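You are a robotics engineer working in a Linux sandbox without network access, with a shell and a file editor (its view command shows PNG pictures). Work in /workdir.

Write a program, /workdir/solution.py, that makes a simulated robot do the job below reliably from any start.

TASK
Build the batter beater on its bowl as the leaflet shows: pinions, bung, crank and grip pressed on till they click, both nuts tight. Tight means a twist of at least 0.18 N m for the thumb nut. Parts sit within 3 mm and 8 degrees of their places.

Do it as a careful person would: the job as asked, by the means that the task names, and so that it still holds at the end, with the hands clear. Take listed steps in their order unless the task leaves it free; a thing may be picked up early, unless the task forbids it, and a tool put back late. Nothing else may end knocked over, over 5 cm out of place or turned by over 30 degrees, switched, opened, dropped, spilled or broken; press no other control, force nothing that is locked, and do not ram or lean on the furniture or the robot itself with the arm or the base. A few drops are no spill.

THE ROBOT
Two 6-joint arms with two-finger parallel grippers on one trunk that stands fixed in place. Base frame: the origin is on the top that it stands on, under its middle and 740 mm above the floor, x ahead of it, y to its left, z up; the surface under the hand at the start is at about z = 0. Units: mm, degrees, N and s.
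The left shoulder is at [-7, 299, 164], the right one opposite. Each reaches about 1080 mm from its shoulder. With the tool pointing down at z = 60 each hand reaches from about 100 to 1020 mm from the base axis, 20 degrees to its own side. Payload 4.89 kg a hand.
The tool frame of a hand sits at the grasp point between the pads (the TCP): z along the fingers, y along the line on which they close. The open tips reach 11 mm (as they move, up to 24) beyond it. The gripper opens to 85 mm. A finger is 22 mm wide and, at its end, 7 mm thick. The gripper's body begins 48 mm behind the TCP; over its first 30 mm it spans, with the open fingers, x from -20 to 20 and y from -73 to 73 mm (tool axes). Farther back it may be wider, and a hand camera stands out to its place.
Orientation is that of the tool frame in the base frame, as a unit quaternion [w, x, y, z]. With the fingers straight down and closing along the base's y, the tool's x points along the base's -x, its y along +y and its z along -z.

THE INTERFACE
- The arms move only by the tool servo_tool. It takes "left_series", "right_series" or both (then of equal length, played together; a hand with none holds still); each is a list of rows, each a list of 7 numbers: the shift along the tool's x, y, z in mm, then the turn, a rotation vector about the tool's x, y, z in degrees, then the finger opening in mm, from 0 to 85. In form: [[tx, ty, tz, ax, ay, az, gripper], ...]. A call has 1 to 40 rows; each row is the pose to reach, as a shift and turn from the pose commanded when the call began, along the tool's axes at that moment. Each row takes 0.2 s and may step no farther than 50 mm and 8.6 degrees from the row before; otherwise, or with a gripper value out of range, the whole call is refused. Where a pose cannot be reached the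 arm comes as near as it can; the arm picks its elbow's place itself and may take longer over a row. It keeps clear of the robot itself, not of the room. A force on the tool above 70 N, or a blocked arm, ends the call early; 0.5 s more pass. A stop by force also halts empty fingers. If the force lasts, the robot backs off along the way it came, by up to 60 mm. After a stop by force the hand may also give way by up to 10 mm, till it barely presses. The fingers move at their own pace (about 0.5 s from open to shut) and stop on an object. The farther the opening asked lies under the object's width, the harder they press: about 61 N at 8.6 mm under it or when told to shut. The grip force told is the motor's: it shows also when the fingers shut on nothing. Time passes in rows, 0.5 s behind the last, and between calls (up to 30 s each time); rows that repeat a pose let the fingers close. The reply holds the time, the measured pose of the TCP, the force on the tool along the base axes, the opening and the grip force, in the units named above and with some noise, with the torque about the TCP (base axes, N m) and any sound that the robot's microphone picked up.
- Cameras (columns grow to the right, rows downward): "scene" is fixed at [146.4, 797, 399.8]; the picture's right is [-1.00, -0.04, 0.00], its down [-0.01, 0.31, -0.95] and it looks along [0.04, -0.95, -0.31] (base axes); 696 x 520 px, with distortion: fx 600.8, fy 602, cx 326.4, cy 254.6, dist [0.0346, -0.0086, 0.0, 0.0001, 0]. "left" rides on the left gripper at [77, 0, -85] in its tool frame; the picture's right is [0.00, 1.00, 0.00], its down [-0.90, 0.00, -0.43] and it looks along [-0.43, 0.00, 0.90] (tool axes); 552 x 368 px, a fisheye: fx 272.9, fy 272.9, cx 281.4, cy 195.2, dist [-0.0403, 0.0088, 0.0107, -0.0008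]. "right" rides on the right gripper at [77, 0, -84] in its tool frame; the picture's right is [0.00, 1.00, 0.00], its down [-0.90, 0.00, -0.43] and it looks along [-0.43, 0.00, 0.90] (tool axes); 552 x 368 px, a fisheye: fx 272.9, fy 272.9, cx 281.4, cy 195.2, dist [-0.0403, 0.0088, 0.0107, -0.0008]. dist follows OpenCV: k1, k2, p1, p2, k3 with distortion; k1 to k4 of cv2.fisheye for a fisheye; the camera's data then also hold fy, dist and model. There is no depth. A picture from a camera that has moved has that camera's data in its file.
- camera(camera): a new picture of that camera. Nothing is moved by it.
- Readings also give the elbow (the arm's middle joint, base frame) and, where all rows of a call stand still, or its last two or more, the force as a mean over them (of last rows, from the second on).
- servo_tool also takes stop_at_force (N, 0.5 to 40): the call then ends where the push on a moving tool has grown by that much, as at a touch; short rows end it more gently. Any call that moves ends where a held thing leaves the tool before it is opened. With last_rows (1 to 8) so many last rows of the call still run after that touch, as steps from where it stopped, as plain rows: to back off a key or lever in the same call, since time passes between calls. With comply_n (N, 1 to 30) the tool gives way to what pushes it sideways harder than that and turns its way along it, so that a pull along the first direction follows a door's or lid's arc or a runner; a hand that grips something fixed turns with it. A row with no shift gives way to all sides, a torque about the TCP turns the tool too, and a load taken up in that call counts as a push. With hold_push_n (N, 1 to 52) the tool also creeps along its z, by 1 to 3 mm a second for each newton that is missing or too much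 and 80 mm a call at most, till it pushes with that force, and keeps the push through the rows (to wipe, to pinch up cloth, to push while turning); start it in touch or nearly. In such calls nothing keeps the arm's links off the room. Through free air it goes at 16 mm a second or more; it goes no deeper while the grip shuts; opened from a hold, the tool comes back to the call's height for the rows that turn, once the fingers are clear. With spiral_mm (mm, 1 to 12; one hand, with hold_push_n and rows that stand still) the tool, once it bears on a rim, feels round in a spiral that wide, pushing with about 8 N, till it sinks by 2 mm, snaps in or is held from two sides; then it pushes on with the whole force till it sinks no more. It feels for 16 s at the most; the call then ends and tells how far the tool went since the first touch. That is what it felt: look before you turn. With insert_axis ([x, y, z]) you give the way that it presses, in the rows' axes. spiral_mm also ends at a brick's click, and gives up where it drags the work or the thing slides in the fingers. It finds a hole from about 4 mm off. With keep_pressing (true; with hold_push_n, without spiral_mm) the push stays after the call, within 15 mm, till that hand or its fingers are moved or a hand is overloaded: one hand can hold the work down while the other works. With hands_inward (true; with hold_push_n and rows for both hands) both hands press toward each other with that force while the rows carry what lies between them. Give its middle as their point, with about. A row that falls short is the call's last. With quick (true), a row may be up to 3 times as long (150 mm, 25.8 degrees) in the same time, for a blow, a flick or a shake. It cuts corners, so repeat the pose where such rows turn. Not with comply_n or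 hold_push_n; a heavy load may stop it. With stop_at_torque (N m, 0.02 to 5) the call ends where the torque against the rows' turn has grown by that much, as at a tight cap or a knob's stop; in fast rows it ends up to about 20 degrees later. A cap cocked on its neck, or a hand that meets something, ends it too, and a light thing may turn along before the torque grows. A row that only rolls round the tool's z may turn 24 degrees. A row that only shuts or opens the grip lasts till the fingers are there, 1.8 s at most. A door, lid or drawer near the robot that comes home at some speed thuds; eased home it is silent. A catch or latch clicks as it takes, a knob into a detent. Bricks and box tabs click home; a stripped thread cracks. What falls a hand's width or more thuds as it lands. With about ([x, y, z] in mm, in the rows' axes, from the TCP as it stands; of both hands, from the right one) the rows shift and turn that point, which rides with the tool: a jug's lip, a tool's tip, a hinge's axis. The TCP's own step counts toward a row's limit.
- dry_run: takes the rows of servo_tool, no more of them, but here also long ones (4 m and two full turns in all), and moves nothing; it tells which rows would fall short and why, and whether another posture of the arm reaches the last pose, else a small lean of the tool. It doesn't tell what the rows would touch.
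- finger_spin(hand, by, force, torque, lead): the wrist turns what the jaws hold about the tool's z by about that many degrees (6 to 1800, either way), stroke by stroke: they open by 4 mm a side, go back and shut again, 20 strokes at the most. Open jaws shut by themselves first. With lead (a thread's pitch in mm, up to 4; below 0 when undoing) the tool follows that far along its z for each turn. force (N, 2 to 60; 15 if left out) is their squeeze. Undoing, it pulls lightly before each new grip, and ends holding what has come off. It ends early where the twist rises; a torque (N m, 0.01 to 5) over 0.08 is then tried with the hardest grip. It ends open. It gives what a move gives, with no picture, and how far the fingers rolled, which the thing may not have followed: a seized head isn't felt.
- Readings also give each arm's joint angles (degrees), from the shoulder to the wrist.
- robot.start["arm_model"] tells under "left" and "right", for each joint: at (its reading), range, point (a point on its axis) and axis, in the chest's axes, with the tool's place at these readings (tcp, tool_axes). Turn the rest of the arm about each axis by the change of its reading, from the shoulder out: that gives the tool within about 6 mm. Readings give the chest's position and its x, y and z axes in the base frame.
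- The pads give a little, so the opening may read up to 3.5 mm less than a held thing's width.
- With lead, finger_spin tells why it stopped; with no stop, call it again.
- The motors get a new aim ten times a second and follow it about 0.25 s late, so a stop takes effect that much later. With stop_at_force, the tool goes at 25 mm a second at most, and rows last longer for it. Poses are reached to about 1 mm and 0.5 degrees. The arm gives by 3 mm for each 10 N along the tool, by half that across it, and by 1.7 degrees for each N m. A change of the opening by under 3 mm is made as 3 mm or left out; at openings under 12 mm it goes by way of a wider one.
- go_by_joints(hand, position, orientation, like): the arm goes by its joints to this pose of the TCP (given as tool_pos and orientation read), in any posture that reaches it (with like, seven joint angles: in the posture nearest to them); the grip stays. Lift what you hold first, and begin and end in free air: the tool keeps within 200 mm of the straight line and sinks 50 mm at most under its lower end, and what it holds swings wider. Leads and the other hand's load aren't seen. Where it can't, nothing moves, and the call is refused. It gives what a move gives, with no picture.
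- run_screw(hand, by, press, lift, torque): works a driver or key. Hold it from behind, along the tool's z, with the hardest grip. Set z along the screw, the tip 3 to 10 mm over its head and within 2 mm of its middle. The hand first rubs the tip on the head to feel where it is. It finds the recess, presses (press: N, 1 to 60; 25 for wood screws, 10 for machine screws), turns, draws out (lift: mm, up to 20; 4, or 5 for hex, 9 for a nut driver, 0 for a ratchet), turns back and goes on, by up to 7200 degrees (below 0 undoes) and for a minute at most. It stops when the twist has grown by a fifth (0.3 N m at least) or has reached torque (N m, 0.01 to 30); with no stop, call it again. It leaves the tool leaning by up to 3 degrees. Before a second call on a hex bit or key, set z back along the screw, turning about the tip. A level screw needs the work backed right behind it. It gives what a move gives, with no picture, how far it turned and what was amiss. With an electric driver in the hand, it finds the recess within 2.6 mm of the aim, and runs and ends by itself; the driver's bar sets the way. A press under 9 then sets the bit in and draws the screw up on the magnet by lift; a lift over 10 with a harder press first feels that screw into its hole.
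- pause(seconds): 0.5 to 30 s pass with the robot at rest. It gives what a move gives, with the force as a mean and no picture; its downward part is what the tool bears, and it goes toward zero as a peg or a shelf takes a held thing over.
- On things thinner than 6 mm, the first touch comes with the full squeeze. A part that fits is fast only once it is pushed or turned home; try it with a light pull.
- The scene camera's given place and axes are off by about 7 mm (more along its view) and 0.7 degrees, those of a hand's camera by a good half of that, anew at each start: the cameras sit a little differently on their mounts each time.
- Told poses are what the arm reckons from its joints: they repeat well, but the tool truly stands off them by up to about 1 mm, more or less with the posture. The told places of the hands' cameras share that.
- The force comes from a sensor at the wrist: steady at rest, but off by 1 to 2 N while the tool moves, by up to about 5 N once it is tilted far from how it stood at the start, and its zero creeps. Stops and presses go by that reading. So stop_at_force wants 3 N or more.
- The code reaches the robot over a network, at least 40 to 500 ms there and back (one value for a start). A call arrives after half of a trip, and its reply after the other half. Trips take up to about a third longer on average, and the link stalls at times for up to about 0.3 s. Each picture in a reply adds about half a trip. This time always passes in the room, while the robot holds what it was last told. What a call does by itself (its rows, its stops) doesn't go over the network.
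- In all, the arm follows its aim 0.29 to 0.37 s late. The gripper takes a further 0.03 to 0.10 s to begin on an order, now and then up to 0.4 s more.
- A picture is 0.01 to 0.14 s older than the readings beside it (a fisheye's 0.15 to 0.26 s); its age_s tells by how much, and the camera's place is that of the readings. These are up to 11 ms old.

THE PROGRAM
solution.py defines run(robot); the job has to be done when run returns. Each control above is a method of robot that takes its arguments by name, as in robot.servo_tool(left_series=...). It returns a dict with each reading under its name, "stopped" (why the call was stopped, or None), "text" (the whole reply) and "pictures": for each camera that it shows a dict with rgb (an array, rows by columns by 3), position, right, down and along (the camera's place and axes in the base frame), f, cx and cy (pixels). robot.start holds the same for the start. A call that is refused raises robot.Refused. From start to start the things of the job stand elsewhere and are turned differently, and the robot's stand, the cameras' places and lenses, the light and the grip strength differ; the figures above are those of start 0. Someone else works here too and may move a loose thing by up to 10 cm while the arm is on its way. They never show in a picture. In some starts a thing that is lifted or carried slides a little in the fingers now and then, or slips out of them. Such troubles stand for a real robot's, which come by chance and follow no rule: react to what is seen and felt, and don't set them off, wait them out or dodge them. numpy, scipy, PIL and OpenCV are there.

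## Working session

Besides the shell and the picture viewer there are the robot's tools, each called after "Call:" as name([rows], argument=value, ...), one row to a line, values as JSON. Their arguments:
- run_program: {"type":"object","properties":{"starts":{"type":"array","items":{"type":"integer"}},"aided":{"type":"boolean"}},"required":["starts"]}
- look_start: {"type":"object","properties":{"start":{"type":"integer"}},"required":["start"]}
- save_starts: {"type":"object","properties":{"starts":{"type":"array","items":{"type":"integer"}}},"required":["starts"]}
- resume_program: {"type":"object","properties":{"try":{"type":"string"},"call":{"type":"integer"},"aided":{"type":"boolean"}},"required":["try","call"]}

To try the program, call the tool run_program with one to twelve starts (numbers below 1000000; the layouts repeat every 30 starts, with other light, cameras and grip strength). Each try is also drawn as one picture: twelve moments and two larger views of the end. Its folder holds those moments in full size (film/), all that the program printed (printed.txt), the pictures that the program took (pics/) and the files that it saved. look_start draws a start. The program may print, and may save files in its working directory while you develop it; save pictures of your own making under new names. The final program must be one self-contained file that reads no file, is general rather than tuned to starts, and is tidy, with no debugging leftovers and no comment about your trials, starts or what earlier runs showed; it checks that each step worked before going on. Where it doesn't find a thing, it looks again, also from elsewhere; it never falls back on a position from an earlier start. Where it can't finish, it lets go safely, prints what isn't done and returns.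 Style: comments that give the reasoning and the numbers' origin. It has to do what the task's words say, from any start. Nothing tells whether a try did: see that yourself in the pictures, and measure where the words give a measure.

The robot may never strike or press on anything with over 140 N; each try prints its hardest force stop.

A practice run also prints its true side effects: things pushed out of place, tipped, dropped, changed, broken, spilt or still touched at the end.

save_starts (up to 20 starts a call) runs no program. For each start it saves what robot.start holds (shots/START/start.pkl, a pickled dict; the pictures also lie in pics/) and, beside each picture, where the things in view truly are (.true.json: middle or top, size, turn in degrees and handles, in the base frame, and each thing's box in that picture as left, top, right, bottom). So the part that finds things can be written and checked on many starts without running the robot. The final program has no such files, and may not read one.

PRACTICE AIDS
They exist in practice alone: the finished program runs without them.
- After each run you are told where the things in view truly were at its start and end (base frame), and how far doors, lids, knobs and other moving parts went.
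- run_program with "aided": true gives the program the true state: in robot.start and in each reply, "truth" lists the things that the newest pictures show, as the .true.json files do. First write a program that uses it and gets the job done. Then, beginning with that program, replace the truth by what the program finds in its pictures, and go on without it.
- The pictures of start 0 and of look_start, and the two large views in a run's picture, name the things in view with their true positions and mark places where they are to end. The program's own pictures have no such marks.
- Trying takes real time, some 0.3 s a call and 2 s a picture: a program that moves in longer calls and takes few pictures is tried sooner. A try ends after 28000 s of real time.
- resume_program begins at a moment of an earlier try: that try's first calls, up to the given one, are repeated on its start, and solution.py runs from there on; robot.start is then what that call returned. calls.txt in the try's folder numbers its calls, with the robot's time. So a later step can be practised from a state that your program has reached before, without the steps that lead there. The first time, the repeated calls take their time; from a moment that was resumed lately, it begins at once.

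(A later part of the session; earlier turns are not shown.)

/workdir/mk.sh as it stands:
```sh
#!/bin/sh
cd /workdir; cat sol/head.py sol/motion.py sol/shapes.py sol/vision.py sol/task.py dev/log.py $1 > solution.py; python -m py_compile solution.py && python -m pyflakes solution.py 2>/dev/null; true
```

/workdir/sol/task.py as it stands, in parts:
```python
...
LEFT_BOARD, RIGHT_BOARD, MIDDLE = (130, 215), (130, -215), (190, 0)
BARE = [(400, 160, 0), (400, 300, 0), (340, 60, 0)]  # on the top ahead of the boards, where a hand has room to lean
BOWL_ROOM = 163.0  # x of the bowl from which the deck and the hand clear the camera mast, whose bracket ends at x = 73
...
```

```bash
cd /workdir && sed -n 401,820p sol/task.py
```

```text
            gap = hand.gap
            hand.let_go()
            self.missed.append((step.shape, pose))
            raise Setback(f'the jaws shut to {gap:.1f} mm on the {step.shape.name}')
        hand.load, hand.held, hand.origin = step, np.linalg.inv(hand.frame) @ pose, pose

    def take(self, hand, step, pose):
        """Take a standing part from above; the hand leans a little only where the other arm's foot is in the way.
        False if the part stands where it can't be taken so."""
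        shape, angles = step.shape, [(hand.yaw * turn, pitch) for pitch in (0, 5, -5, 10, -10) for turn in (1, 1.5, 2, 0.65, 2.35)]
        for opening, least in ((step.width + 16, 1), (step.width + 8, -2)):
            way = self.choose_way(hand, [(self.grasp_frame(step, pose, *both), *both) for both in angles], opening, least=least)
            if way:
                break
        else:
            return False

        def goal(over):
            return hand.pose_of(raised(self.grasp_frame(step, pose, *way[1:]), over))

        views = [hand.look(*self.route(hand, goal(70)), opening=opening)]
        seen = find(shape, views, [pose[2, 3] + shape.bottom], around(pose, 5), count=3, least=0.6 * shape.least)  # the hand shades it
        if not seen:
            self.missed.append((shape, pose))
            raise Setback(f'the {shape.name} was no longer there')
        pose = seen[0][1]
        self.reach_down(hand, goal(0))
        # Seen from two heights, the part's height comes out as well, and so its place along the fingers' width.
        views.append(hand.view())
        pose = fit(shape, pose, views, (1, 1, 1, 0.2, 0.2, 3 * bool(shape.period)), 3.5)
        if likeness(shape, pose, views[1:]) < 0.5 * shape.least:
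            self.barred.append(hand.aim.copy())  # a neighbour may hide it from this side
            raise Setback(f'the {shape.name} was not between the fingers')
        # Of the part's like turns, the one is kept that puts the hand at step.yaw over the work.
        extra = goal(0)[3] - step.yaw - yaw_of(pose)
        pose, middle = pose @ rigid(yaw=extra - (wrap(extra, shape.period) if shape.period else 0)), hand.held[1, 3]
        self.shut_on(hand, step, pose, goal(0))
        hand.held[1, 3] = np.clip(middle, -1, 1)  # the jaws centre it as they did the last part
        if shape is WHISK and shape not in self.fell:
            self.stands.append((*pose[:2, 3], BOARD))
        hand.to_height(hand.aim[2] + 25, step=10)
        return True

    def plan_rescue(self, hand, step, pose, must_tip=False):
        """How to take a stray part and where to set it down: its pose, the grip, its width, and its new pose."""
        shape, tilt = step.shape, tilt_of(pose)
        grips = [grip for grip in rescue_grips(step, tilt) if not (must_tip and grip[2] == tilt)]
        poses = [pose @ rigid(yaw=yaw) for yaw in range(0, 360, 360 if tilt % 180 else int(shape.period or 30))]
        for least, (grip, width, release) in itertools.product((2, -2), grips):
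            pick = self.choose_way(hand, [(pose @ grip, pose) for pose in poses], width + 10, least=least)
            if pick is None:
                continue
            sites = [rigid(*spot, yaw) @ shape.stance(release) for spot in (self.stands if shape is WHISK and not release else BARE)
                     for yaw in range(0, 360, 30)]
            load = apply(np.linalg.inv(grip), shape.points[::5])
            for site in sorted(sites, key=lambda site: abs(hand.pose_of(site @ grip)[3] - hand.yaw) // 45):
                # A part that is only moved has to be left so that it can then be tipped.
                if self.choose_way(hand, [(site @ grip,)], width + 8, load, least) and (
                        not tilt or release != tilt or self.plan_rescue(hand, step, site, must_tip=True)):
                    return pick[1], grip, width, site
        return None

    def rescue(self, hand, step, pose):
        """Set a stray part down where it can be taken as usual, or at least nearer to that."""
        shapes = tilt_of(pose) and step.shape.lying.values() or [step.shape]
        plan = self.plan_rescue(hand, step, pose)
        if plan is None:
            raise Setback(f'the hand found no way to the {step.shape.name}')
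        pose, grip, width, place = plan
        views = [hand.look(*self.route(hand, hand.pose_of(raised(pose @ grip, 70))), opening=width + 10)]
        shape, pose = max(((shape, fit_fallen(shape, pose, views, 5)) for shape in shapes), key=lambda item: likeness(*item, views))
        if least_likeness(shape, pose, views) < 0.12:
            self.missed.append((step.shape, pose))
            raise Setback(f'the {shape.name} was no longer there')
        self.reach_down(hand, hand.pose_of(pose @ grip))
        views.append(hand.view())
        pose = fit_fallen(shape, pose, views)
        goal = hand.pose_of(pose @ grip)
        if step.shape is WHISK:  # two degrees of slope put its foot beside the stand's hole
            pose = fit_propped(shape, pose, views)
        self.shut_on(hand, replace(step, shape=shape, width=width), pose, goal)
        hand.to_height(self.top() + 25 + hand.hang(), step=20)
        self.fell[step.shape], others = place[:2, 3], self.loose
        self.set_down(hand, place)
        self.loose = [(step.shape, place)] + others

    def fetch(self, hand, step):
        """Find the part and take it. After anything unforeseen, all loose parts are looked for anew."""
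        for _ in range(4):
            pose = self.locate(hand, step.shape)
            try:
                if not tilt_of(pose) and self.take(hand, step, pose):
                    return
                self.rescue(hand, step, pose)
            except Setback:
                self.loose = []
                hand.to_height(hand.aim[2] + 45, step=15)
                raise
        raise Setback(f'the {step.shape.name} did not stay on its foot')

    def refit_load(self, hand, view):
        """Bring the pose of the part in the jaws up to date. It can slide and swing between the pads, but one picture
        hardly tells such moves apart, so each freer kind of move has to match it clearly better."""
        shape, start = hand.load.shape, view.tool @ hand.held
        pads = view.tool @ rigid(z=FINGER_TIP - 4)
        turn = 1.5 * bool(shape.period)

        def best(acrosses, downs, swings, slack, handicap):
            poses = [pads @ twist([across, 0, down, 0, swing, 0]) @ np.linalg.inv(pads) @ start
                     for across in acrosses for down in downs for swing in swings]
            pose = fit(shape, max(poses, key=lambda p: likeness(shape, p, [view])), [view], slack, about=pads)
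            return likeness(shape, pose, [view]) - handicap, pose

        _, pose = max(best([0], [0], [0], (0, 0.3, 0.4, 0, 0, turn), 0),
                      best([0], range(-8, 15), [0], (0, 0.3, 1, 0, 0, turn), 0.03),
                      best(range(-12, 13, 2), range(-6, 15, 2), [0], (1.5, 0.3, 1.5, 0, 0, turn), 0.15),
                      best(range(-9, 10, 3), range(0, 13, 3), range(-15, 16, 3), (1.5, 0.3, 1.5, 0.5, 2, turn), 0.2),
                      key=lambda option: option[0])
        hand.held = np.linalg.inv(view.tool) @ pose

    # ---- putting it on

    def tool_for(self, hand, place, z):
        """The hand's pose that has its part at this place and height on the work."""
        return hand.pose_of(self.work @ raised(place, z) @ np.linalg.inv(hand.held))

    def height_of_load(self, hand):
        return (np.linalg.inv(self.work) @ hand.frame @ hand.held)[2, 3]

    def target(self, hand, view, step):
        """The part's place on the work, and its place for entering: they differ where the peg has play."""
        place = entry = rigid(*step.place)
        if step.shape is BUSH:
            entry = rigid(*self.whisk_lean(hand, view, step.place)) @ place
        elif step.shape is PINION:
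            # It meshes with the drive gear as that stands: 18 teeth against 10.
            gear = self.turned_part(hand, view, GEAR, 10, (0.3, 0.3, 0.3, 0, 0, 2))
            place = entry = rigid(*self.whisk_lean(hand, view, step.place)) @ place @ rigid(yaw=-1.8 * wrap(yaw_of(gear), GEAR.period))
        elif step.shape is GRIP:
            crank = self.turned_part(hand, view, CRANK, 30, (0.3, 0.3, 0.7, 1.5, 1.5, 2))
            place = entry = rigid(*apply(crank, [*CRANK_PIN, CRANK.top])[:2])
        return place, entry

    def approach(self, hand, step):
        """Bring the part to 5 mm over its entry. Gives what target gives."""
        for _ in range(4):
            over = self.top() + 25 - step.shape.bottom - self.work[2, 3]
            view = hand.look(*self.route(hand, self.tool_for(hand, rigid(*step.place), over)))
            self.refit_load(hand, view)
            if not self.see_work(hand, view):
                continue
            place, entry = self.target(hand, view, step)
            view = hand.look(self.tool_for(hand, entry, over - 5), self.tool_for(hand, entry, step.entry + 5), step=5, stop_at_force=5)
            self.refit_load(hand, view)
            if self.see_work(hand, view):
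                return place, entry
        raise Setback('the work did not stand still')

    def approach_with_deck(self, hand, step, tips):
        """The deck hides the bowl from above, so the bowl is checked from the side, on the way there."""
        before = self.work
        aside = self.tool_for(hand, rigid(), self.top() + 40) + [0, 170, 0, 0, 0, 0]
        view = hand.look(*self.route(hand, aside))
        self.refit_load(hand, view)
        if not self.see_work(hand, view, 7):
            raise Setback('the bowl has moved')
        self.work, entry = before, rigid(*tips)
        self.refit_load(hand, hand.look(*self.route(hand, self.tool_for(hand, entry, step.entry + 15))))
        return rigid(), entry

    def line_up(self, hand, place, z):
        """Hold the part over its place. What the arm's rounding leaves is made up by leaning the tool a degree or so."""
        hand.move(self.tool_for(hand, place, z), step=5, stop_at_force=5)
        part = hand.frame @ hand.held
        miss = (self.work @ raised(place, z) - part)[:2, 3]
        if np.linalg.norm(miss) > 0.3:
            x, y = np.clip(np.degrees(miss / hand.hang()), -1.2, 1.2)
            leant = twist([0, 0, 0, y, -x, 0]) @ tool_frame(hand.aim)
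            hand.move([*hand.aim[:3], *hand.pose_of(leant)[3:]])

    def lower(self, hand, place, height, end, margin, patience=16):
        """Lower the part from height till it is within margin of end. Where it lands on a rim it is lifted and set
        down a little aside, in a sunflower's pattern: rubbing it about would drag the light bowl along."""
        shape, middle, tries = hand.load.shape, np.zeros(2), 0
        while tries < patience:
            aside = sunflower(tries, 0.42)  # the fits have 0.5 mm of play
            offset = middle + aside
            turn = (-1) ** tries * math.degrees(np.linalg.norm(aside) / shape.radius) * bool(shape.period)
            self.line_up(hand, rigid(*offset) @ place @ rigid(yaw=turn), height + 2)
            hand.to_height(hand.aim[2] - (self.height_of_load(hand) - end + margin), step=2, stop_at_force=4)
            before, height, tries = height, self.height_of_load(hand), tries + 1
            if height < end + margin:
                return True
            if height < before - 4:  # past one rim and onto the next
                middle, tries = offset, 1
        return False

    def insert(self, hand, step, place, entry):
        """Where the peg leans, the part first catches its tip and then leads it upright."""
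        height = step.entry + 1
        if entry is not place and self.lower(hand, entry, height, step.entry - 5, 2):
            height = self.height_of_load(hand) - 2
        # Until it is pressed, a part that clicks stays up to 4 mm over its seat.
        if not self.lower(hand, place, height, step.seat, min(5.5 if step.click else 3, 0.6 * (step.entry - step.seat))):
            raise Setback(f'the {step.shape.name} did not go on')

    def set_down(self, hand, pose):
        """Set the held part down in this pose, on a board or the top."""
        place = np.linalg.inv(self.work) @ pose
        place, bottom = raised(place, -place[2, 3]), place[2, 3]
        hand.move(*self.route(hand, self.tool_for(hand, place, bottom + 25)))
        if hand.leant:
            raise Setback('the arm met something')
        shape, standing = hand.load.shape, tilt_of(pose) == 0
        if shape.name == WHISK.name and standing:  # its foot has to find the stand
            view = hand.look()
            self.refit_load(hand, view)
            pads = view.tool @ rigid(z=FINGER_TIP - 4)
            hand.held = np.linalg.inv(view.tool) @ fit(shape, view.tool @ hand.held, [view], (0.5, 0.5, 0.5, 1, 1, 1), 3.5, about=pads)
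        self.lower(hand, place, bottom + 20, bottom, 3, 70 if shape.name == WHISK.name and standing else 1)
        hand.let_go()
        hand.to_height(hand.aim[2] + 45, step=15)
        self.loose = []

    def check_seat(self, hand, step, place):
        """Draw back and see the part on its seat, if need be from other places. Gives its pose on the work."""
        shape, seat, (x, y, _, yaw, _, _) = step.shape, raised(place, step.seat), hand.aim
        high = max(self.top(), self.work[2, 3] + step.seat + shape.top) + 25 + FINGER_TIP
        leans = [sunflower(i, 0.45) for i in range(70 if shape is WHISK else 1)]  # a whisk has 3.7 degrees of play
        for shift in (25, -20, 5):  # never straight over it: from there an empty socket looks much like a part
            view = hand.look([*hand.aim[:2], high], [*((x, y) + shift * heading(yaw)), high + 10, yaw, 0, 0])
            if shape is DECK:
                self.base, self.built = DECK, []
                self.see_work(hand, view)
                return np.eye(4)
            self.built.append((shape, seat))
            self.see_work(hand, view)
            others, lean = self.parts_on()[:-1], 0.5 * (shape is WHISK)
            pose = max((self.work @ seat @ twist([0, 0, 0, *angles, 0]) for angles in leans), key=lambda p: likeness(shape, p, [view], others))
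            pose = fit(shape, pose, [view], (0.5, 0.5, 1.5, lean, lean, 3 * bool(shape.period)), 3.5, others)
            if likeness(shape, pose, [view], others) > 0.6 * shape.least:
                return np.linalg.inv(self.work) @ pose
            self.built.pop()
        self.fell[shape], self.loose = self.work[:2, 3], []
        raise Setback(f'the {shape.name} was not seen on its seat')

    def square_deck(self, hand, step):
        """As its lip goes in, the deck may turn the light bowl under it by some degrees. The whisks' tips then stand
        off their holes' middles to opposite sides, and the deck is lifted a little and turned after them."""
        for _ in range(4):
            yaw = yaw_of(self.work) + step.yaw
            view = self.look_at(hand, self.work[:2, 3] - 75 * heading(yaw), 195, yaw, opening=step.width + 16)
            self.see_work(hand, view)
            turn = np.median([0] + [math.degrees(-self.whisk_lean(hand, view, xy)[0] / xy[1]) for xy in SOCKETS])
            if abs(turn) < 2:
                return
            goal = hand.pose_of(self.grasp_frame(step, self.work, yaw, 0))
            self.reach_down(hand, goal)
            self.shut_on(hand, step, self.work, goal)
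            hand.move(goal + [0, 0, 3, 0, 0, 0], goal + [0, 0, 3, turn, 0, 0], step=2, turn=2)
            hand.to_height(goal[2] - 3, step=1, stop_at_force=4)
            hand.let_go()

    def press(self, hand, step, place):
        """Press the part home with the fingertips; in the jaws it would slide before it clicks."""
        opening, outward, top = step.click
        xy = place[:2, 3] * (1 + outward / max(np.linalg.norm(place[:2, 3]), 1))
        x, y, z = apply(self.work, [*xy, step.seat + top + FINGER_TIP])
        hand.move(*self.route(hand, [x, y, z + 12, yaw_of(self.work) + step.yaw, 0, 0]), opening=opening, step=25)
        if not hand.move([x, y, z + 7], [x, y, z - 3], step=2, stop_at_force=4) and hand.pose[2] < z + 6:
            for force in (20, 35, 45, 52):  # push fits take 5 to 45 N
                if 'snap' not in hand.sounds:
                    hand.move(rest=4, hold_push_n=force)
        hand.to_height(hand.pose[2] + 5, step=10)
        if 'snap' not in hand.sounds:
            raise Setback(f'the {step.shape.name} did not click')

    def nut_height(self, step):
        return self.work[2, 3] + step.seat - min(self.screwed, NUT_TRAVEL)

    def run_down(self, hand, step, place):
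        """Turn the nut in strokes of the wrist till it sits down."""
        (x, y), opening, turning = (self.work @ place)[:2, 3], step.width + 8, True
        reach = step.tips + FINGER_TIP
        hand.move(*self.route(hand, [x, y, self.nut_height(step) + reach + 20, STROKE_START, 0, 0]), opening=opening)
        if not hand.move([x, y, self.nut_height(step) + reach], step=5, stop_at_force=5):
            raise Setback('the fingers met something on their way to the thumb nut')
        while turning and self.screwed < NUT_TRAVEL + 3:
            at = [x, y, self.nut_height(step) + reach]
            hand.move([*hand.aim[:2], at[2]], opening, [*at, hand.aim[3], 0, 0], *[[*at, STROKE_START]] * 2, 0, turn=20)
            if abs(hand.gap - step.width) > 3:
                hand.let_go()
                raise Setback('the thumb nut was not between the jaws')
            # A stop by torque comes 0.25 s late, so the last turn is made slowly.
            pace = 20 if self.screwed < NUT_TRAVEL - 0.7 else 8
            turning = hand.move([*hand.aim[:3], STROKE_END], turn=pace, hold_push_n=7, stop_at_torque=0.1)
            self.screwed += NUT_PITCH * (STROKE_START - hand.pose[3]) / 360
        hand.let_go()

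    def wring(self, hand, step):
        """Tighten the nut with the fingertips pressed on its top. Held in the jaws it would turn the light bowl along;
        a press of 42 N holds that fast, and the tips slip at about 0.008 N m a newton, before the thread can strip."""
        (x, y), z = hand.aim[:2], self.nut_height(step) + NUT.top + FINGER_TIP
        hand.move([x, y, z + 8, hand.aim[3], 0, 0], [x, y, z + 8, STROKE_START], 12, turn=20)
        if hand.move([x, y, z - 4], step=2, stop_at_force=4):
            raise Setback('the thumb nut was not under the fingers')
        hand.move(rest=4, hold_push_n=42)
        twists = []
        while len(twists) < 10 and sum(value > 1.5 * TIGHT for value in twists) < 2:
            hand.move([*hand.aim[:3], hand.aim[3] - 5], turn=2.5, rest=2, hold_push_n=42)
            twists.append(hand.moment[2])
        hand.let_go()
        return sum(value > TIGHT + 0.04 for value in twists) >= 2  # one reading scatters by 0.02

    def tighten(self, hand, step, place):
        while self.screwed < NUT_TRAVEL + 3:
            self.run_down(hand, step, place)
            if self.wring(hand, step):
                self.built[-1] = NUT, raised(place, step.seat - NUT_TRAVEL)
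                return
        raise Trouble('a thumb nut did not come tight')

    def make_room(self, hand):
        """Draw the bowl forward, away from the mast, with the shut fingers on the inside of its front wall."""
        for _ in range(3):
            self.see_work(hand, self.look_at(hand, self.work[:2, 3], 190))
            x, y = self.work[:2, 3]
            if x > BOWL_ROOM - 5:
                return
            # With their tips at z = 72 the fingers meet the wall 58.4 mm from the bowl's axis.
            hand.move(*self.route(hand, [x + 45, y, 130, 90, 0, 0]), opening=0)
            if hand.to_height(72 + FINGER_TIP, step=5, stop_at_force=5):
                hand.move([BOWL_ROOM + 58.4, y], step=4, stop_at_force=10)
                hand.move([hand.aim[0] - 10, y], step=10)

    def put_on(self, hand, step):
        """Fetch the part and set it on its seat. Gives its place."""
        if hand.load:
            self.set_down(hand, hand.origin)  # taken anew, it sits in the jaws as it should
        tips = None
        if step.shape is DECK:
            view = self.look_at(hand, self.work[:2, 3] - 50 * heading(yaw_of(self.work) + step.yaw), 190, yaw_of(self.work) + step.yaw, opening=60)
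            self.see_work(hand, view)
            tips = np.mean([self.whisk_lean(hand, view, xy) for xy in SOCKETS], 0)
        place = rigid(*step.place)
        try:
            self.fetch(hand, step)
            hand.sounds.clear()
            place, entry = self.approach(hand, step) if tips is None else self.approach_with_deck(hand, step, tips)
            self.insert(hand, step, place, entry)
        except Slipped:
            self.fell[step.shape], self.loose = hand.pose[:2], []
            if apart(hand.frame, self.work @ place) > 10:
                raise
            # From just over its place it may well have dropped onto its seat.
        hand.let_go()
        self.check_seat(hand, step, place)
        return place

    def fasten(self, hand, step, place):
        try:
            if step.shape is NUT:
                self.tighten(hand, step, place)
            elif step.shape is DECK:
                self.square_deck(hand, step)
            elif step.click and 'snap' not in hand.sounds:
                self.press(hand, step, place)
        except Setback:
            self.see_work(hand, self.look_at(hand, self.work[:2, 3], self.top() + 70))
            raise

    def do(self, hand, steps):
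        for step in steps:
            place, self.screwed = persist(8, self.put_on, hand, step), 0.0
            persist(3, self.fasten, hand, step, place)
            self.to_do, self.barred, self.missed = self.to_do[1:], [], []

    def build(self):
        """The right arm does what lies on the left board and the left arm the rest, since neither can fold to reach
        in front of its own shoulder."""
        left, right = self.left, self.right
        for hand in (left, right):
            hand.to_height(max(360, hand.aim[2]))
        left.move([330, 150, 380, -45, 0, 0], [260, 180, 400, -60], *left.parking_way())
        right.move([330, -400, 380, 20, 0, 0], [260, -180, 340, 60], [200, 0, 260, 90])
        self.prepare_camera(right, BOARD, [(90, 215), (150, 290), (150, 140)])
        self.find_work(right)
        self.make_room(right)
        self.do(right, ON_BOWL)
        right.move(*self.route(right, [170, -60, 260, 90, 0, 0]), *right.parking_way())
        left.move(*left.parking_way()[-2::-1], [200, 0, 320])
        self.work = self.prepare_camera(left, DECK_HEIGHT + DECK.bottom, [self.work[:2, 3], MIDDLE])
        self.loose = []
        self.do(left, ON_DECK)
        self.look_at(left, self.work[:2, 3], 300, opening=60)

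    def give_up(self):
        """Set down what is held and draw the hands clear."""
        for hand in (self.left, self.right):
            with contextlib.suppress(Setback, hand.robot.Refused):
                if hand.load:
                    self.set_down(hand, hand.origin)
                hand.to_height(max(hand.aim[2], 260))


def run(robot):
    job = Job(robot)
    try:
        job.build()
    except (Trouble, robot.Refused) as trouble:
        job.give_up()
        print(f'Stopped: {trouble}. Not done:', ', '.join(step.shape.name for step in job.to_do))
    else:
        print('The batter beater is built.')
```

```bash
cd /workdir && cp -r sol bak/sol_049 && sed -i 's/BARE = \[(400, 160, 0), (400, 300, 0), (340, 60, 0)\]/BARE = [(400, 160, 0), (340, 60, 0)]/' sol/task.py && grep -n "^BARE" sol/task.py && ./mk.sh && cat dev/log.py && cat dev/resume.py && cat dev/drop.py && cat dev/sum.py
```

```text
184:BARE = [(400, 160, 0), (340, 60, 0)]  # on the top ahead of the boards, where a hand has room to lean


# ---- development only
import pickle as _pickle, traceback as _tb, builtins as _b
_LOG = open('log.txt', 'w', buffering=1)
def _log(*a): _b.print(*a, file=_LOG)
def print(*a): _b.print(f"[{_STATE['t']:.0f}s #{_STATE['n']} p{_STATE['pics']}]", *a); _log('PRINT', *a)
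def _six(T): return np.round(np.r_[T[:3, 3], Rotation.from_matrix(T[:3, :3]).as_euler('xyz', degrees=True)], 2).tolist()
_move = Arm.move
def _logged(self, *way, **kw):
    ok = _move(self, *way, **kw)
    way = [w for w in way if not np.isscalar(w)]
    goal = np.r_[way[-1][:6], [np.nan]*(6-len(way[-1]))] if way else np.full(6, np.nan)
    err = [round(float(e), 1) for e in self.pose-goal if e == e]
    opts = {k: round(v, 2) for k, v in kw.items() if k not in ('step', 'turn', 'rest')}
    _log(f"  {self.hand[0]} {_STATE['t']:.0f}s #{_STATE['n']}", np.round(self.pose, 1).tolist(), 'err', err, 'F', self.force.tolist(), 'Mz', self.moment[2], 'gap', self.gap, _STATE['gf'].get(self.hand), opts or '', _STATE['extra'] or '', 'STOP' if self.stopped else '')
    return ok
Arm.move = _logged
_STATE = dict(t=0, n=0, pics=0, gf={}, extra=None, truth=None, tool={}, gap={}, job=None)
class _Spy:
    def __init__(self, robot): self._r = robot
    def __getattr__(self, name):
        f = getattr(self._r, name)
        if name not in ('servo_tool', 'camera', 'dry_run', 'pause', 'finger_spin', 'go_by_joints'): return f
        def call(**kw):
            rep = f(**kw); _STATE['n'] += 1
            if 'time_s' in rep: _STATE['t'] = rep['time_s']
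            if name == 'dry_run': _log('  dry', rep['text'].split('(row')[-1][:70])
            if 'left_gripper_force' in rep and name != 'camera':
                for h in ('left', 'right'):
                    _STATE['gf'][h] = rep[h+'_gripper_force']; _STATE['tool'][h] = rep[h+'_tool_pos'], rep[h+'_orientation']; _STATE['gap'][h] = rep[h+'_finger_gap']
                skip = ('text', 'pictures', 'truth', 'chest axes', 'chest position', 'stopped', 'head pan, tilt')
                _STATE['extra'] = {k[:16 if v != '' else 200]: ('force' if isinstance(v, str) and 'changed by as much' in v else str(v)[:80]) for k, v in rep.items() if k not in skip and not k.startswith(('left_', 'right_', 'time')) and 'allow a turn' not in k}
            if name == "camera" and kw["camera"] != "scene":
                h = kw['camera']; d = dict(rep['pictures'][h]); t = rep.get('truth')
                _STATE['truth'] = d['truth'] = (t['things'] if isinstance(t, dict) else t) or []
                d['tool'] = _STATE['tool'].get(h); d['gap'] = _STATE['gap'].get(h); d['hand'] = h; d['call'] = _STATE['n']
                j = _STATE['job']
                if j:
                    H = getattr(j, h); d['mount'] = H.mount.copy(); d['work'] = j.work; d['held'] = H.held if H.load else None; d['load'] = H.load and H.load.shape.name
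                    d['built'] = [(s.name, p) for s, p in j.built]; d['base'] = j.base.name; d['todo'] = len(j.to_do); d['mounts'] = j.left.mount.copy(), j.right.mount.copy()
                d['png'] = cv2.imencode('.png', d.pop('rgb'))[1]
                _pickle.dump(d, open(f"p{_STATE['pics']:03d}.pkl", 'wb')); _log(f"  pic p{_STATE['pics']:03d} #{_STATE['n']}"); _STATE['pics'] += 1
            return rep
        return call
def _wrap(cls, name, before=None, after=None):
    f = getattr(cls, name)
    def g(self, *a, **k):
        if before: _log(before(self, *a, **k))
        r = f(self, *a, **k)
        if after: _log(after(self, r, *a, **k))
        return r
    setattr(cls, name, g)
_like = likeness
def likeness(shape, pose, views, others=()):
    _STATE['like'] = r = _like(shape, pose, views, others); return r
_find = find
def find(*a, **k):
    r = _find(*a, **k); _STATE['found'] = [round(float(x[0]), 2) for x in r]; return r
def _tr(name): return [(t['centre'], t['yaw'], t['tilt']) for t in _STATE['truth'] or [] if name in t['name']]
_init = Job.__init__
def _ji(self, robot): _init(self, robot); _STATE['job'] = self
Job.__init__ = _ji
_wrap(Job, 'put_on', lambda s, h, st: f'==== {st.shape.name} {st.place} t={_STATE["t"]:.0f} #{_STATE["n"]}')
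for _n in ('rescue', 'take', 'approach', 'press', 'run_down', 'make_room', 'find_work', 'wring', 'set_down', 'search_work', 'square_deck'): _wrap(Job, _n, lambda *a, _n=_n, **k: f'-- {_n}')
_wrap(Job, 'insert', lambda *a: '-- insert', lambda s, r, h, st, *a: f'* inserted {st.shape.name} height {s.height_of_load(h):.1f} seat {st.seat}')
_wrap(Job, 'calibrate', None, lambda s, r, h, d: f'* calibrated {_six(h.mount)} deck {r is not None and _six(r)} {_tr("deck")}')
_wrap(Job, 'survey', None, lambda s, r, *a: '* survey ' + ' | '.join(f'{k.name} {np.round(p[:3,3],1).tolist()} {yaw_of(p):.0f} t{tilt_of(p)}' for k, p in s.loose))
_wrap(Job, 'inspect', lambda s, h, sh, p: f'-- inspect {sh.name} p{_STATE["pics"]} {np.round(sh.middle(p)).tolist()} t{tilt_of(p)}', lambda s, r, h, sh, p: f'* inspected p{_STATE["pics"]} ' + (f'{np.round(sh.middle(r)).tolist()} t{tilt_of(r)}' if r is not None else 'None') + f' {_tr(sh.name)}')
_wrap(Job, 'refit_work', None, lambda s, r, *a: f'* work {r} {s.work is not None and _six(s.work)} like {_STATE["like"]:.2f} {_tr("deck" if s.base is DECK else "bowl")}')
_wrap(Job, 'refit_load', None, lambda s, r, h, v: f'* held {_six(np.diag([1., -1, -1, 1]) @ h.held)} like {_like(h.load.shape, v.tool @ h.held, [v]):.2f}')
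_wrap(Job, 'whisk_lean', None, lambda s, r, *a: f'* peg {np.round(r, 2)} {_STATE["found"]}')
_wrap(Job, 'turned_part', None, lambda s, r, *a: f'* turned {_six(r)}')
_wrap(Job, 'wring', None, lambda s, r, *a: f'* wrung {r}')
_wrap(Job, 'choose_way', None, lambda s, r, h, w, *a, **k: f'* grasp {np.round(h.pose_of(r[0])[3:5], 1)} at {np.round(r[0][:3, 3])}' if r else '  no way')
_wrap(Job, 'check_seat', None, lambda s, r, h, st, pl: f'* seat {st.shape.name} {_six(r)} like {_STATE["like"]:.2f} {_tr(st.shape.name.split()[-1])}')
_wrap(Job, 'line_up', None, lambda s, r, h, pl, z: f'  lined {np.round(pl[:2, 3], 2)} miss {np.round((np.linalg.inv(s.work) @ h.frame @ h.held)[:2, 3] - pl[:2, 3], 2)} z {z:.1f}')
_run = run
def run(robot):
    try: _run(_Spy(robot))
    except Exception: _log(_tb.format_exc()); _b.print(_tb.format_exc()[-600:])
"""python dev/resume.py RUN START PIC < body : builds solution.py that goes on from that picture's state"""
import sys, pickle, subprocess, textwrap
run, start, n = map(int, sys.argv[1:4])
d = pickle.load(open(f'/workdir/runs/{run:03d}_start{start}/p{n:03d}.pkl', 'rb'))
L = lambda a: f'np.array({a.tolist()})'
src = f'''

def _resumed(robot):
    job = Job(robot)
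    SH = {{s.name: s for s in (BOWL, WHISK, DECK, BUSH, BUNG, WASHER, GEAR, PINION, POST, BRIDGE, NUT, CRANK, GRIP)}}
    job.left.mount[:], job.right.mount[:] = {L(d['mounts'][0])}, {L(d['mounts'][1])}
    job.work, job.base = {L(d['work'])}, SH[{d['base']!r}]
    job.built = [{', '.join(f"(SH[{k!r}], {L(p)})" for k, p in d['built'])}]
    job.to_do = (ON_BOWL + ON_DECK)[-{d['todo']}:]
    left, right = job.left, job.right
    for h in (left, right):
        h.read(robot.start, h.yaw); h.aim = h.pose.copy(); h.opening = min(h.gap, 85)
    def show(tag, *names):
        t = robot.camera(camera='scene')['truth']; t = t['things'] if isinstance(t, dict) else t
        _log('SHOW', tag, [(x['name'], x['centre'], x['yaw'], x['tilt']) for x in t if any(n in x['name'] for n in names)])
{textwrap.indent(sys.stdin.read(), '    ')}

def run(robot):
    try: _resumed(_Spy(robot))
    except Exception: _log(_tb.format_exc()); _b.print(_tb.format_exc()[-600:])
'''
open('/workdir/dev/x.py', 'w').write(src)
subprocess.run(['/workdir/mk.sh', 'dev/x.py'])
print('picture was call', d['call'])

# ---- development only: lets parts fall on the way, as a slip would
import random as _random
_STEPS = ON_BOWL + ON_DECK
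class _Recovered(Exception): pass
def print(*a): _log('PRINT', *a)
def _truth(hand, name):
    t = hand.robot.camera(camera='scene')['truth']; t = t['things'] if isinstance(t, dict) else t
    key = {'drive gear': 'drive gear', 'bridge': 'gear bridge', 'crank': 'beater crank', 'whisk': 'whisk head'}.get(name, name)
    return [([round(c) for c in x['centre']], round(x['yaw']), x['tilt']) for x in t if key in x['name']]
def _sabotage(name):
    f = getattr(Job, name)
    def g(self, hand, step, *a):
        if self.index in self.drops:
            self.drops.remove(self.index); self.pending = True
            R = self.rng; self.home = hand.origin; self.dropped = step.shape
            for _ in range(30):
                x, y = hand.origin[:2, 3] + [R.uniform(-30, 50), R.uniform(-20, 60) * hand.side]
                goal = np.array([x, y, 85 + hand.hang() + 50 * (step.shape is WHISK), hand.yaw * R.uniform(0.8, 2), R.uniform(-55, -40), R.uniform(-15, 15)])
                if hand.wrist_room(goal, self.obstacles()) > 20 and hand.reaches(*self.route(hand, goal)): break
            k = lift = 0
            try:
              if MODE == 'real':
                over = self.top() + 25 - step.shape.bottom - self.work[2, 3]
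                goal = self.tool_for(hand, rigid(*step.place), over) + [0, 170 * (step.shape is DECK), 0, 0, 0, 0]
                poses = hand.path(self.route(hand, goal), 40, 8)
                lift = sum(np.hypot(*(p[:2] - hand.aim[:2])) < 1 for p in poses)
                k = max(0, lift + self.rng.choice([-2, -1, 0, 0, 1, 1, 2]))
                hand.move(*poses[:k], *[[*p[:6], step.width + 14] for p in poses[k:k + 3]], 0, step=50, turn=8.5)
              else:
                hand.move(*self.route(hand, goal)); hand.move(step.width + 14, step.width + 14, step.width + 14, [x, y, 230], [x, y, 230, hand.yaw, 0, 0], 0)
            finally:
                if MODE != 'real': hand.move([*hand.aim[:2], 230], [*hand.aim[:2], 230, hand.yaw, 0, 0])
                _log('DROPPED', step.shape.name, k - lift, np.round(hand.origin[:2, 3]), _truth(hand, step.shape.name))
        if self.pending:
            self.pending = False; _log('RECOVERED', step.shape.name)
        if self.dump: raise _Recovered
        return f(self, hand, step, *a)
    setattr(Job, name, g)
_sabotage('approach'); _sabotage('approach_with_deck')
_do = Job.do
def _do2(self, hand, steps):
    if not hasattr(self, 'rng'):
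        self.rng = _random.Random(int(hand.robot.start['pictures']['scene']['rgb'].sum()) + SEED)
        self.drops = PICK(self.rng); self.dump = self.pending = False; self.lost = set()
    for step in steps:
        self.index = next(i for i, s in enumerate(_STEPS) if s is step)
        self.surveys = 0
        if self.index > LAST: raise Trouble('enough')
        if self.dump and (self.index not in self.drops or step.shape in self.lost): continue
        try: _do(self, hand, [step])
        except _Recovered:
            try: self.set_down(hand, self.home)
            except Setback: pass
        except Trouble as e:
            _log('LOST', step.shape.name, e, _truth(hand, step.shape.name)); self.dump = True; self.lost.add(step.shape); self.pending = False
            self.barred, self.missed, self.loose = [], [], []; self.fell.pop(step.shape, None)
            if steps is ON_BOWL or len(self.lost) > 4: raise
Job.do = _do2
SEED = 0
MODE, LAST = 'tumble', 16
def PICK(rng): return {4, 5, 6, 7, 11, 14, 15, 16}
_survey = Job.survey
def _sv(self, *a):
    self.surveys = getattr(self, 'surveys', 0) + 1
    if self.surveys > 4: raise Trouble('too many surveys')
    _survey(self, *a)
Job.survey = _sv
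_persist = persist
def persist(n, *a): return _persist(min(n, 3), *a)
"""short digest of runs: python sum.py 26"""
import sys, glob, re, numpy as np
for d in sorted(glob.glob(f'/workdir/runs/{int(sys.argv[1]):03d}_start*')):
    if len(sys.argv) > 2 and d.split('start')[1] not in sys.argv[2:]: continue
    out = []; cur = None; grip = 0
    for ln in open(d + '/log.txt'):
        if ln.startswith('===='):
            cur = dict(name=ln[5:].split(' (')[0].split()[-1], pecks=0, z=[], ev=[], strokes=0, mz=0); out.append(cur)
        elif cur is None: continue
        elif ln.startswith('  lined'): cur['pecks'] += 1
        elif ln.startswith('* held'): cur['z'].append(eval(ln[7:ln.index(']') + 1]))
        elif ln.startswith('PRINT') and 'built' not in ln: cur['ev'].append('!' + ln[6:].strip().replace('Trying again: ', '')[:60])
        elif ln.startswith('Traceback'): cur['ev'].append('!CRASH')
        elif ln.startswith('* work False'): cur['ev'].append('lost')
        elif ln.startswith('* grasp') and abs(float(ln[9:].split(']')[0].strip('[] \n').split()[1])) > 1: cur['ev'].append('p')
        elif ln.startswith('  l ') or ln.startswith('  r '):
            m = re.search(r"gap \S+ (\S+)", ln); grip = max(grip, float(m[1]) if m[1] != 'None' else 0)
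            if 'snap' in ln:
                m = re.search(r"hold_push_n': (\d+)", ln); cur['ev'].append('snap' + (m[1] if m else '0'))
            elif 'heard' in ln: cur['ev'].append(re.search(r"'heard': '([^']*)", ln)[1])
            if 'stop_at_torque' in ln: cur['strokes'] += 1
            if cur['name'] == 'nut': cur['mz'] = max(cur['mz'], float(re.search(r'Mz (\S+)', ln)[1]))
            if 'out of' in ln or 'short' in ln: cur['ev'].append('SHORT')
    def f(c):
        s = f"{c['name']}:{c['pecks']}"
        if c['z']:
            z = np.array(c['z'])[:, :3]; dz = z[-1] - z[0]
            if np.abs(dz).max() > 1.8 or abs(z[-1][0]) > 2.5: s += f' slid{dz[[0, 2]].round().tolist()}x{z[-1][0]:.0f}'
        if c['strokes']: s += f" {c['strokes']}x{c['mz']}"
        return ' '.join([s] + c['ev'])
    print(d.split('/')[-1], f'grip {grip:.0f}', '|', ' | '.join(map(f, out)))
```

Call:
run_program(starts=[64,65], aided=true)

```text
start 64: the program ran to its end; ended at 1151 s after 608 calls; force stops 0; side effects: none; picture: runs/050_start64/film.png
truly, at the start (base frame, mm): whisking bowl middle [133.0, 44.0, 44.0], turned -93.0 degrees; wire whisk head middle [192.0, 295.0, 64.0], turned -90.0 degrees; wire whisk head middle [192.0, 205.0, 64.0], turned -90.0 degrees; gear deck middle [52.0, 250.0, 39.0], turned -90.0 degrees; beater bush middle [5.0, -114.0, 17.0], turned -90.0 degrees; bridge post middle [121.0, -114.0, 24.0], turned -90.0 degrees; beater bush middle [5.0, -180.0, 17.0], turned -90.0 degrees; bridge post middle [121.0, -180.0, 24.0], turned -90.0 degrees; gear washer middle [121.0, -246.0, 15.0], turned -90.0 degrees; drive gear middle [188.0, -118.0, 38.0], turned -90.0 degrees; gear bridge middle [262.0, 250.0, 15.0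], turned 0.0 degrees; small pinion middle [63.0, -114.0, 15.0], turned -90.0 degrees; thumb nut middle [5.0, -246.0, 17.0], turned -90.0 degrees; small pinion middle [63.0, -180.0, 15.0], turned -90.0 degrees; thumb nut middle [63.0, -246.0, 17.0], turned -90.0 degrees; beater crank middle [258.0, -154.0, 22.0], turned -90.0 degrees
truly, at the end (base frame, mm): whisking bowl middle [170.0, 43.0, 44.0], turned -98.0 degrees; gear deck middle [170.0, 44.0, 109.0], turned -98.0 degrees; drive gear middle [170.0, 44.0, 130.0], turned -99.0 degrees; gear bridge middle [169.0, 44.0, 124.0], turned -98.0 degrees; small pinion middle [165.0, 10.0, 107.0], turned -92.0 degrees; thumb nut middle [215.0, 38.0, 136.0], turned -118.0 degrees; small pinion middle [174.0, 78.0, 107.0], turned -95.0 degrees; thumb nut middle [124.0, 50.0, 136.0], turned -118.0 degrees; beater crank middle [167.0, 19.0, 157.0], turned -96.0 degrees; crank grip middle [164.0, -6.0, 170.0], turned -95.0 degrees; filler bung middle [126.0, 17.0, 96.0], turned -89.0 degrees; parts board middle [130.0, -180.0, 5.0], turned -90.0 degrees; parts board middle [130.0, 239.0, 11.0], turned -90.0 degrees; batter beater leaflet middle [446.0, -244.0, 133.0], turned -88.0 degrees
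[310s #172 p52] Trying again: the bung was not between the fingers.
[451s #262 p64] Trying again: the washer did not go on.
[1151s #608 p129] The batter beater is built.

start 65: the program ran to its end; ended at 963 s after 510 calls; force stops 0; side effects: none; picture: runs/050_start65/film.png
truly, at the start (base frame, mm): whisking bowl middle [179.0, 1.0, 44.0], turned -97.0 degrees; wire whisk head middle [194.0, 262.0, 64.0], turned -89.0 degrees; wire whisk head middle [195.0, 172.0, 64.0], turned -89.0 degrees; gear deck middle [54.0, 215.0, 39.0], turned -89.0 degrees; beater bush middle [5.0, -164.0, 17.0], turned -90.0 degrees; bridge post middle [121.0, -164.0, 24.0], turned -90.0 degrees; beater bush middle [5.0, -230.0, 17.0], turned -90.0 degrees; bridge post middle [121.0, -230.0, 24.0], turned -90.0 degrees; gear washer middle [121.0, -296.0, 15.0], turned -90.0 degrees; drive gear middle [188.0, -168.0, 38.0], turned -90.0 degrees; gear bridge middle [264.0, 218.0, 15.0], turned 1.0 degrees; small pinion middle [63.0, -164.0, 15.0], turned -90.0 degrees; thumb nut middle [5.0, -296.0, 17.0], turned -90.0 degrees; small pinion middle [63.0, -230.0, 15.0], turned -90.0 degrees; thumb nut middle [63.0, -296.0, 17.0], turned -90.0 degrees; beater crank middle [258.0, -204.0, 22.0], turned -90.0 degrees
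truly, at the end (base frame, mm): whisking bowl middle [184.0, 1.0, 44.0], turned -97.0 degrees; gear deck middle [184.0, 2.0, 109.0], turned -96.0 degrees; drive gear middle [184.0, 1.0, 130.0], turned -96.0 degrees; gear bridge middle [184.0, 2.0, 124.0], turned -97.0 degrees; small pinion middle [188.0, 35.0, 107.0], turned -98.0 degrees; thumb nut middle [139.0, 7.0, 136.0], turned -117.0 degrees; small pinion middle [180.0, -32.0, 107.0], turned -99.0 degrees; thumb nut middle [230.0, -3.0, 136.0], turned -119.0 degrees; beater crank middle [181.0, -23.0, 157.0], turned -97.0 degrees; crank grip middle [178.0, -47.0, 170.0], turned -97.0 degrees; filler bung middle [141.0, -27.0, 96.0], turned -97.0 degrees; parts board middle [130.0, -230.0, 5.0], turned -90.0 degrees; parts board middle [133.0, 206.0, 11.0], turned -89.0 degrees; batter beater leaflet middle [424.0, -324.0, 133.0], turned -92.0 degrees
[225s #112 p40] Trying again: the fingers met something on their way down.
[963s #510 p120] The batter beater is built.
```

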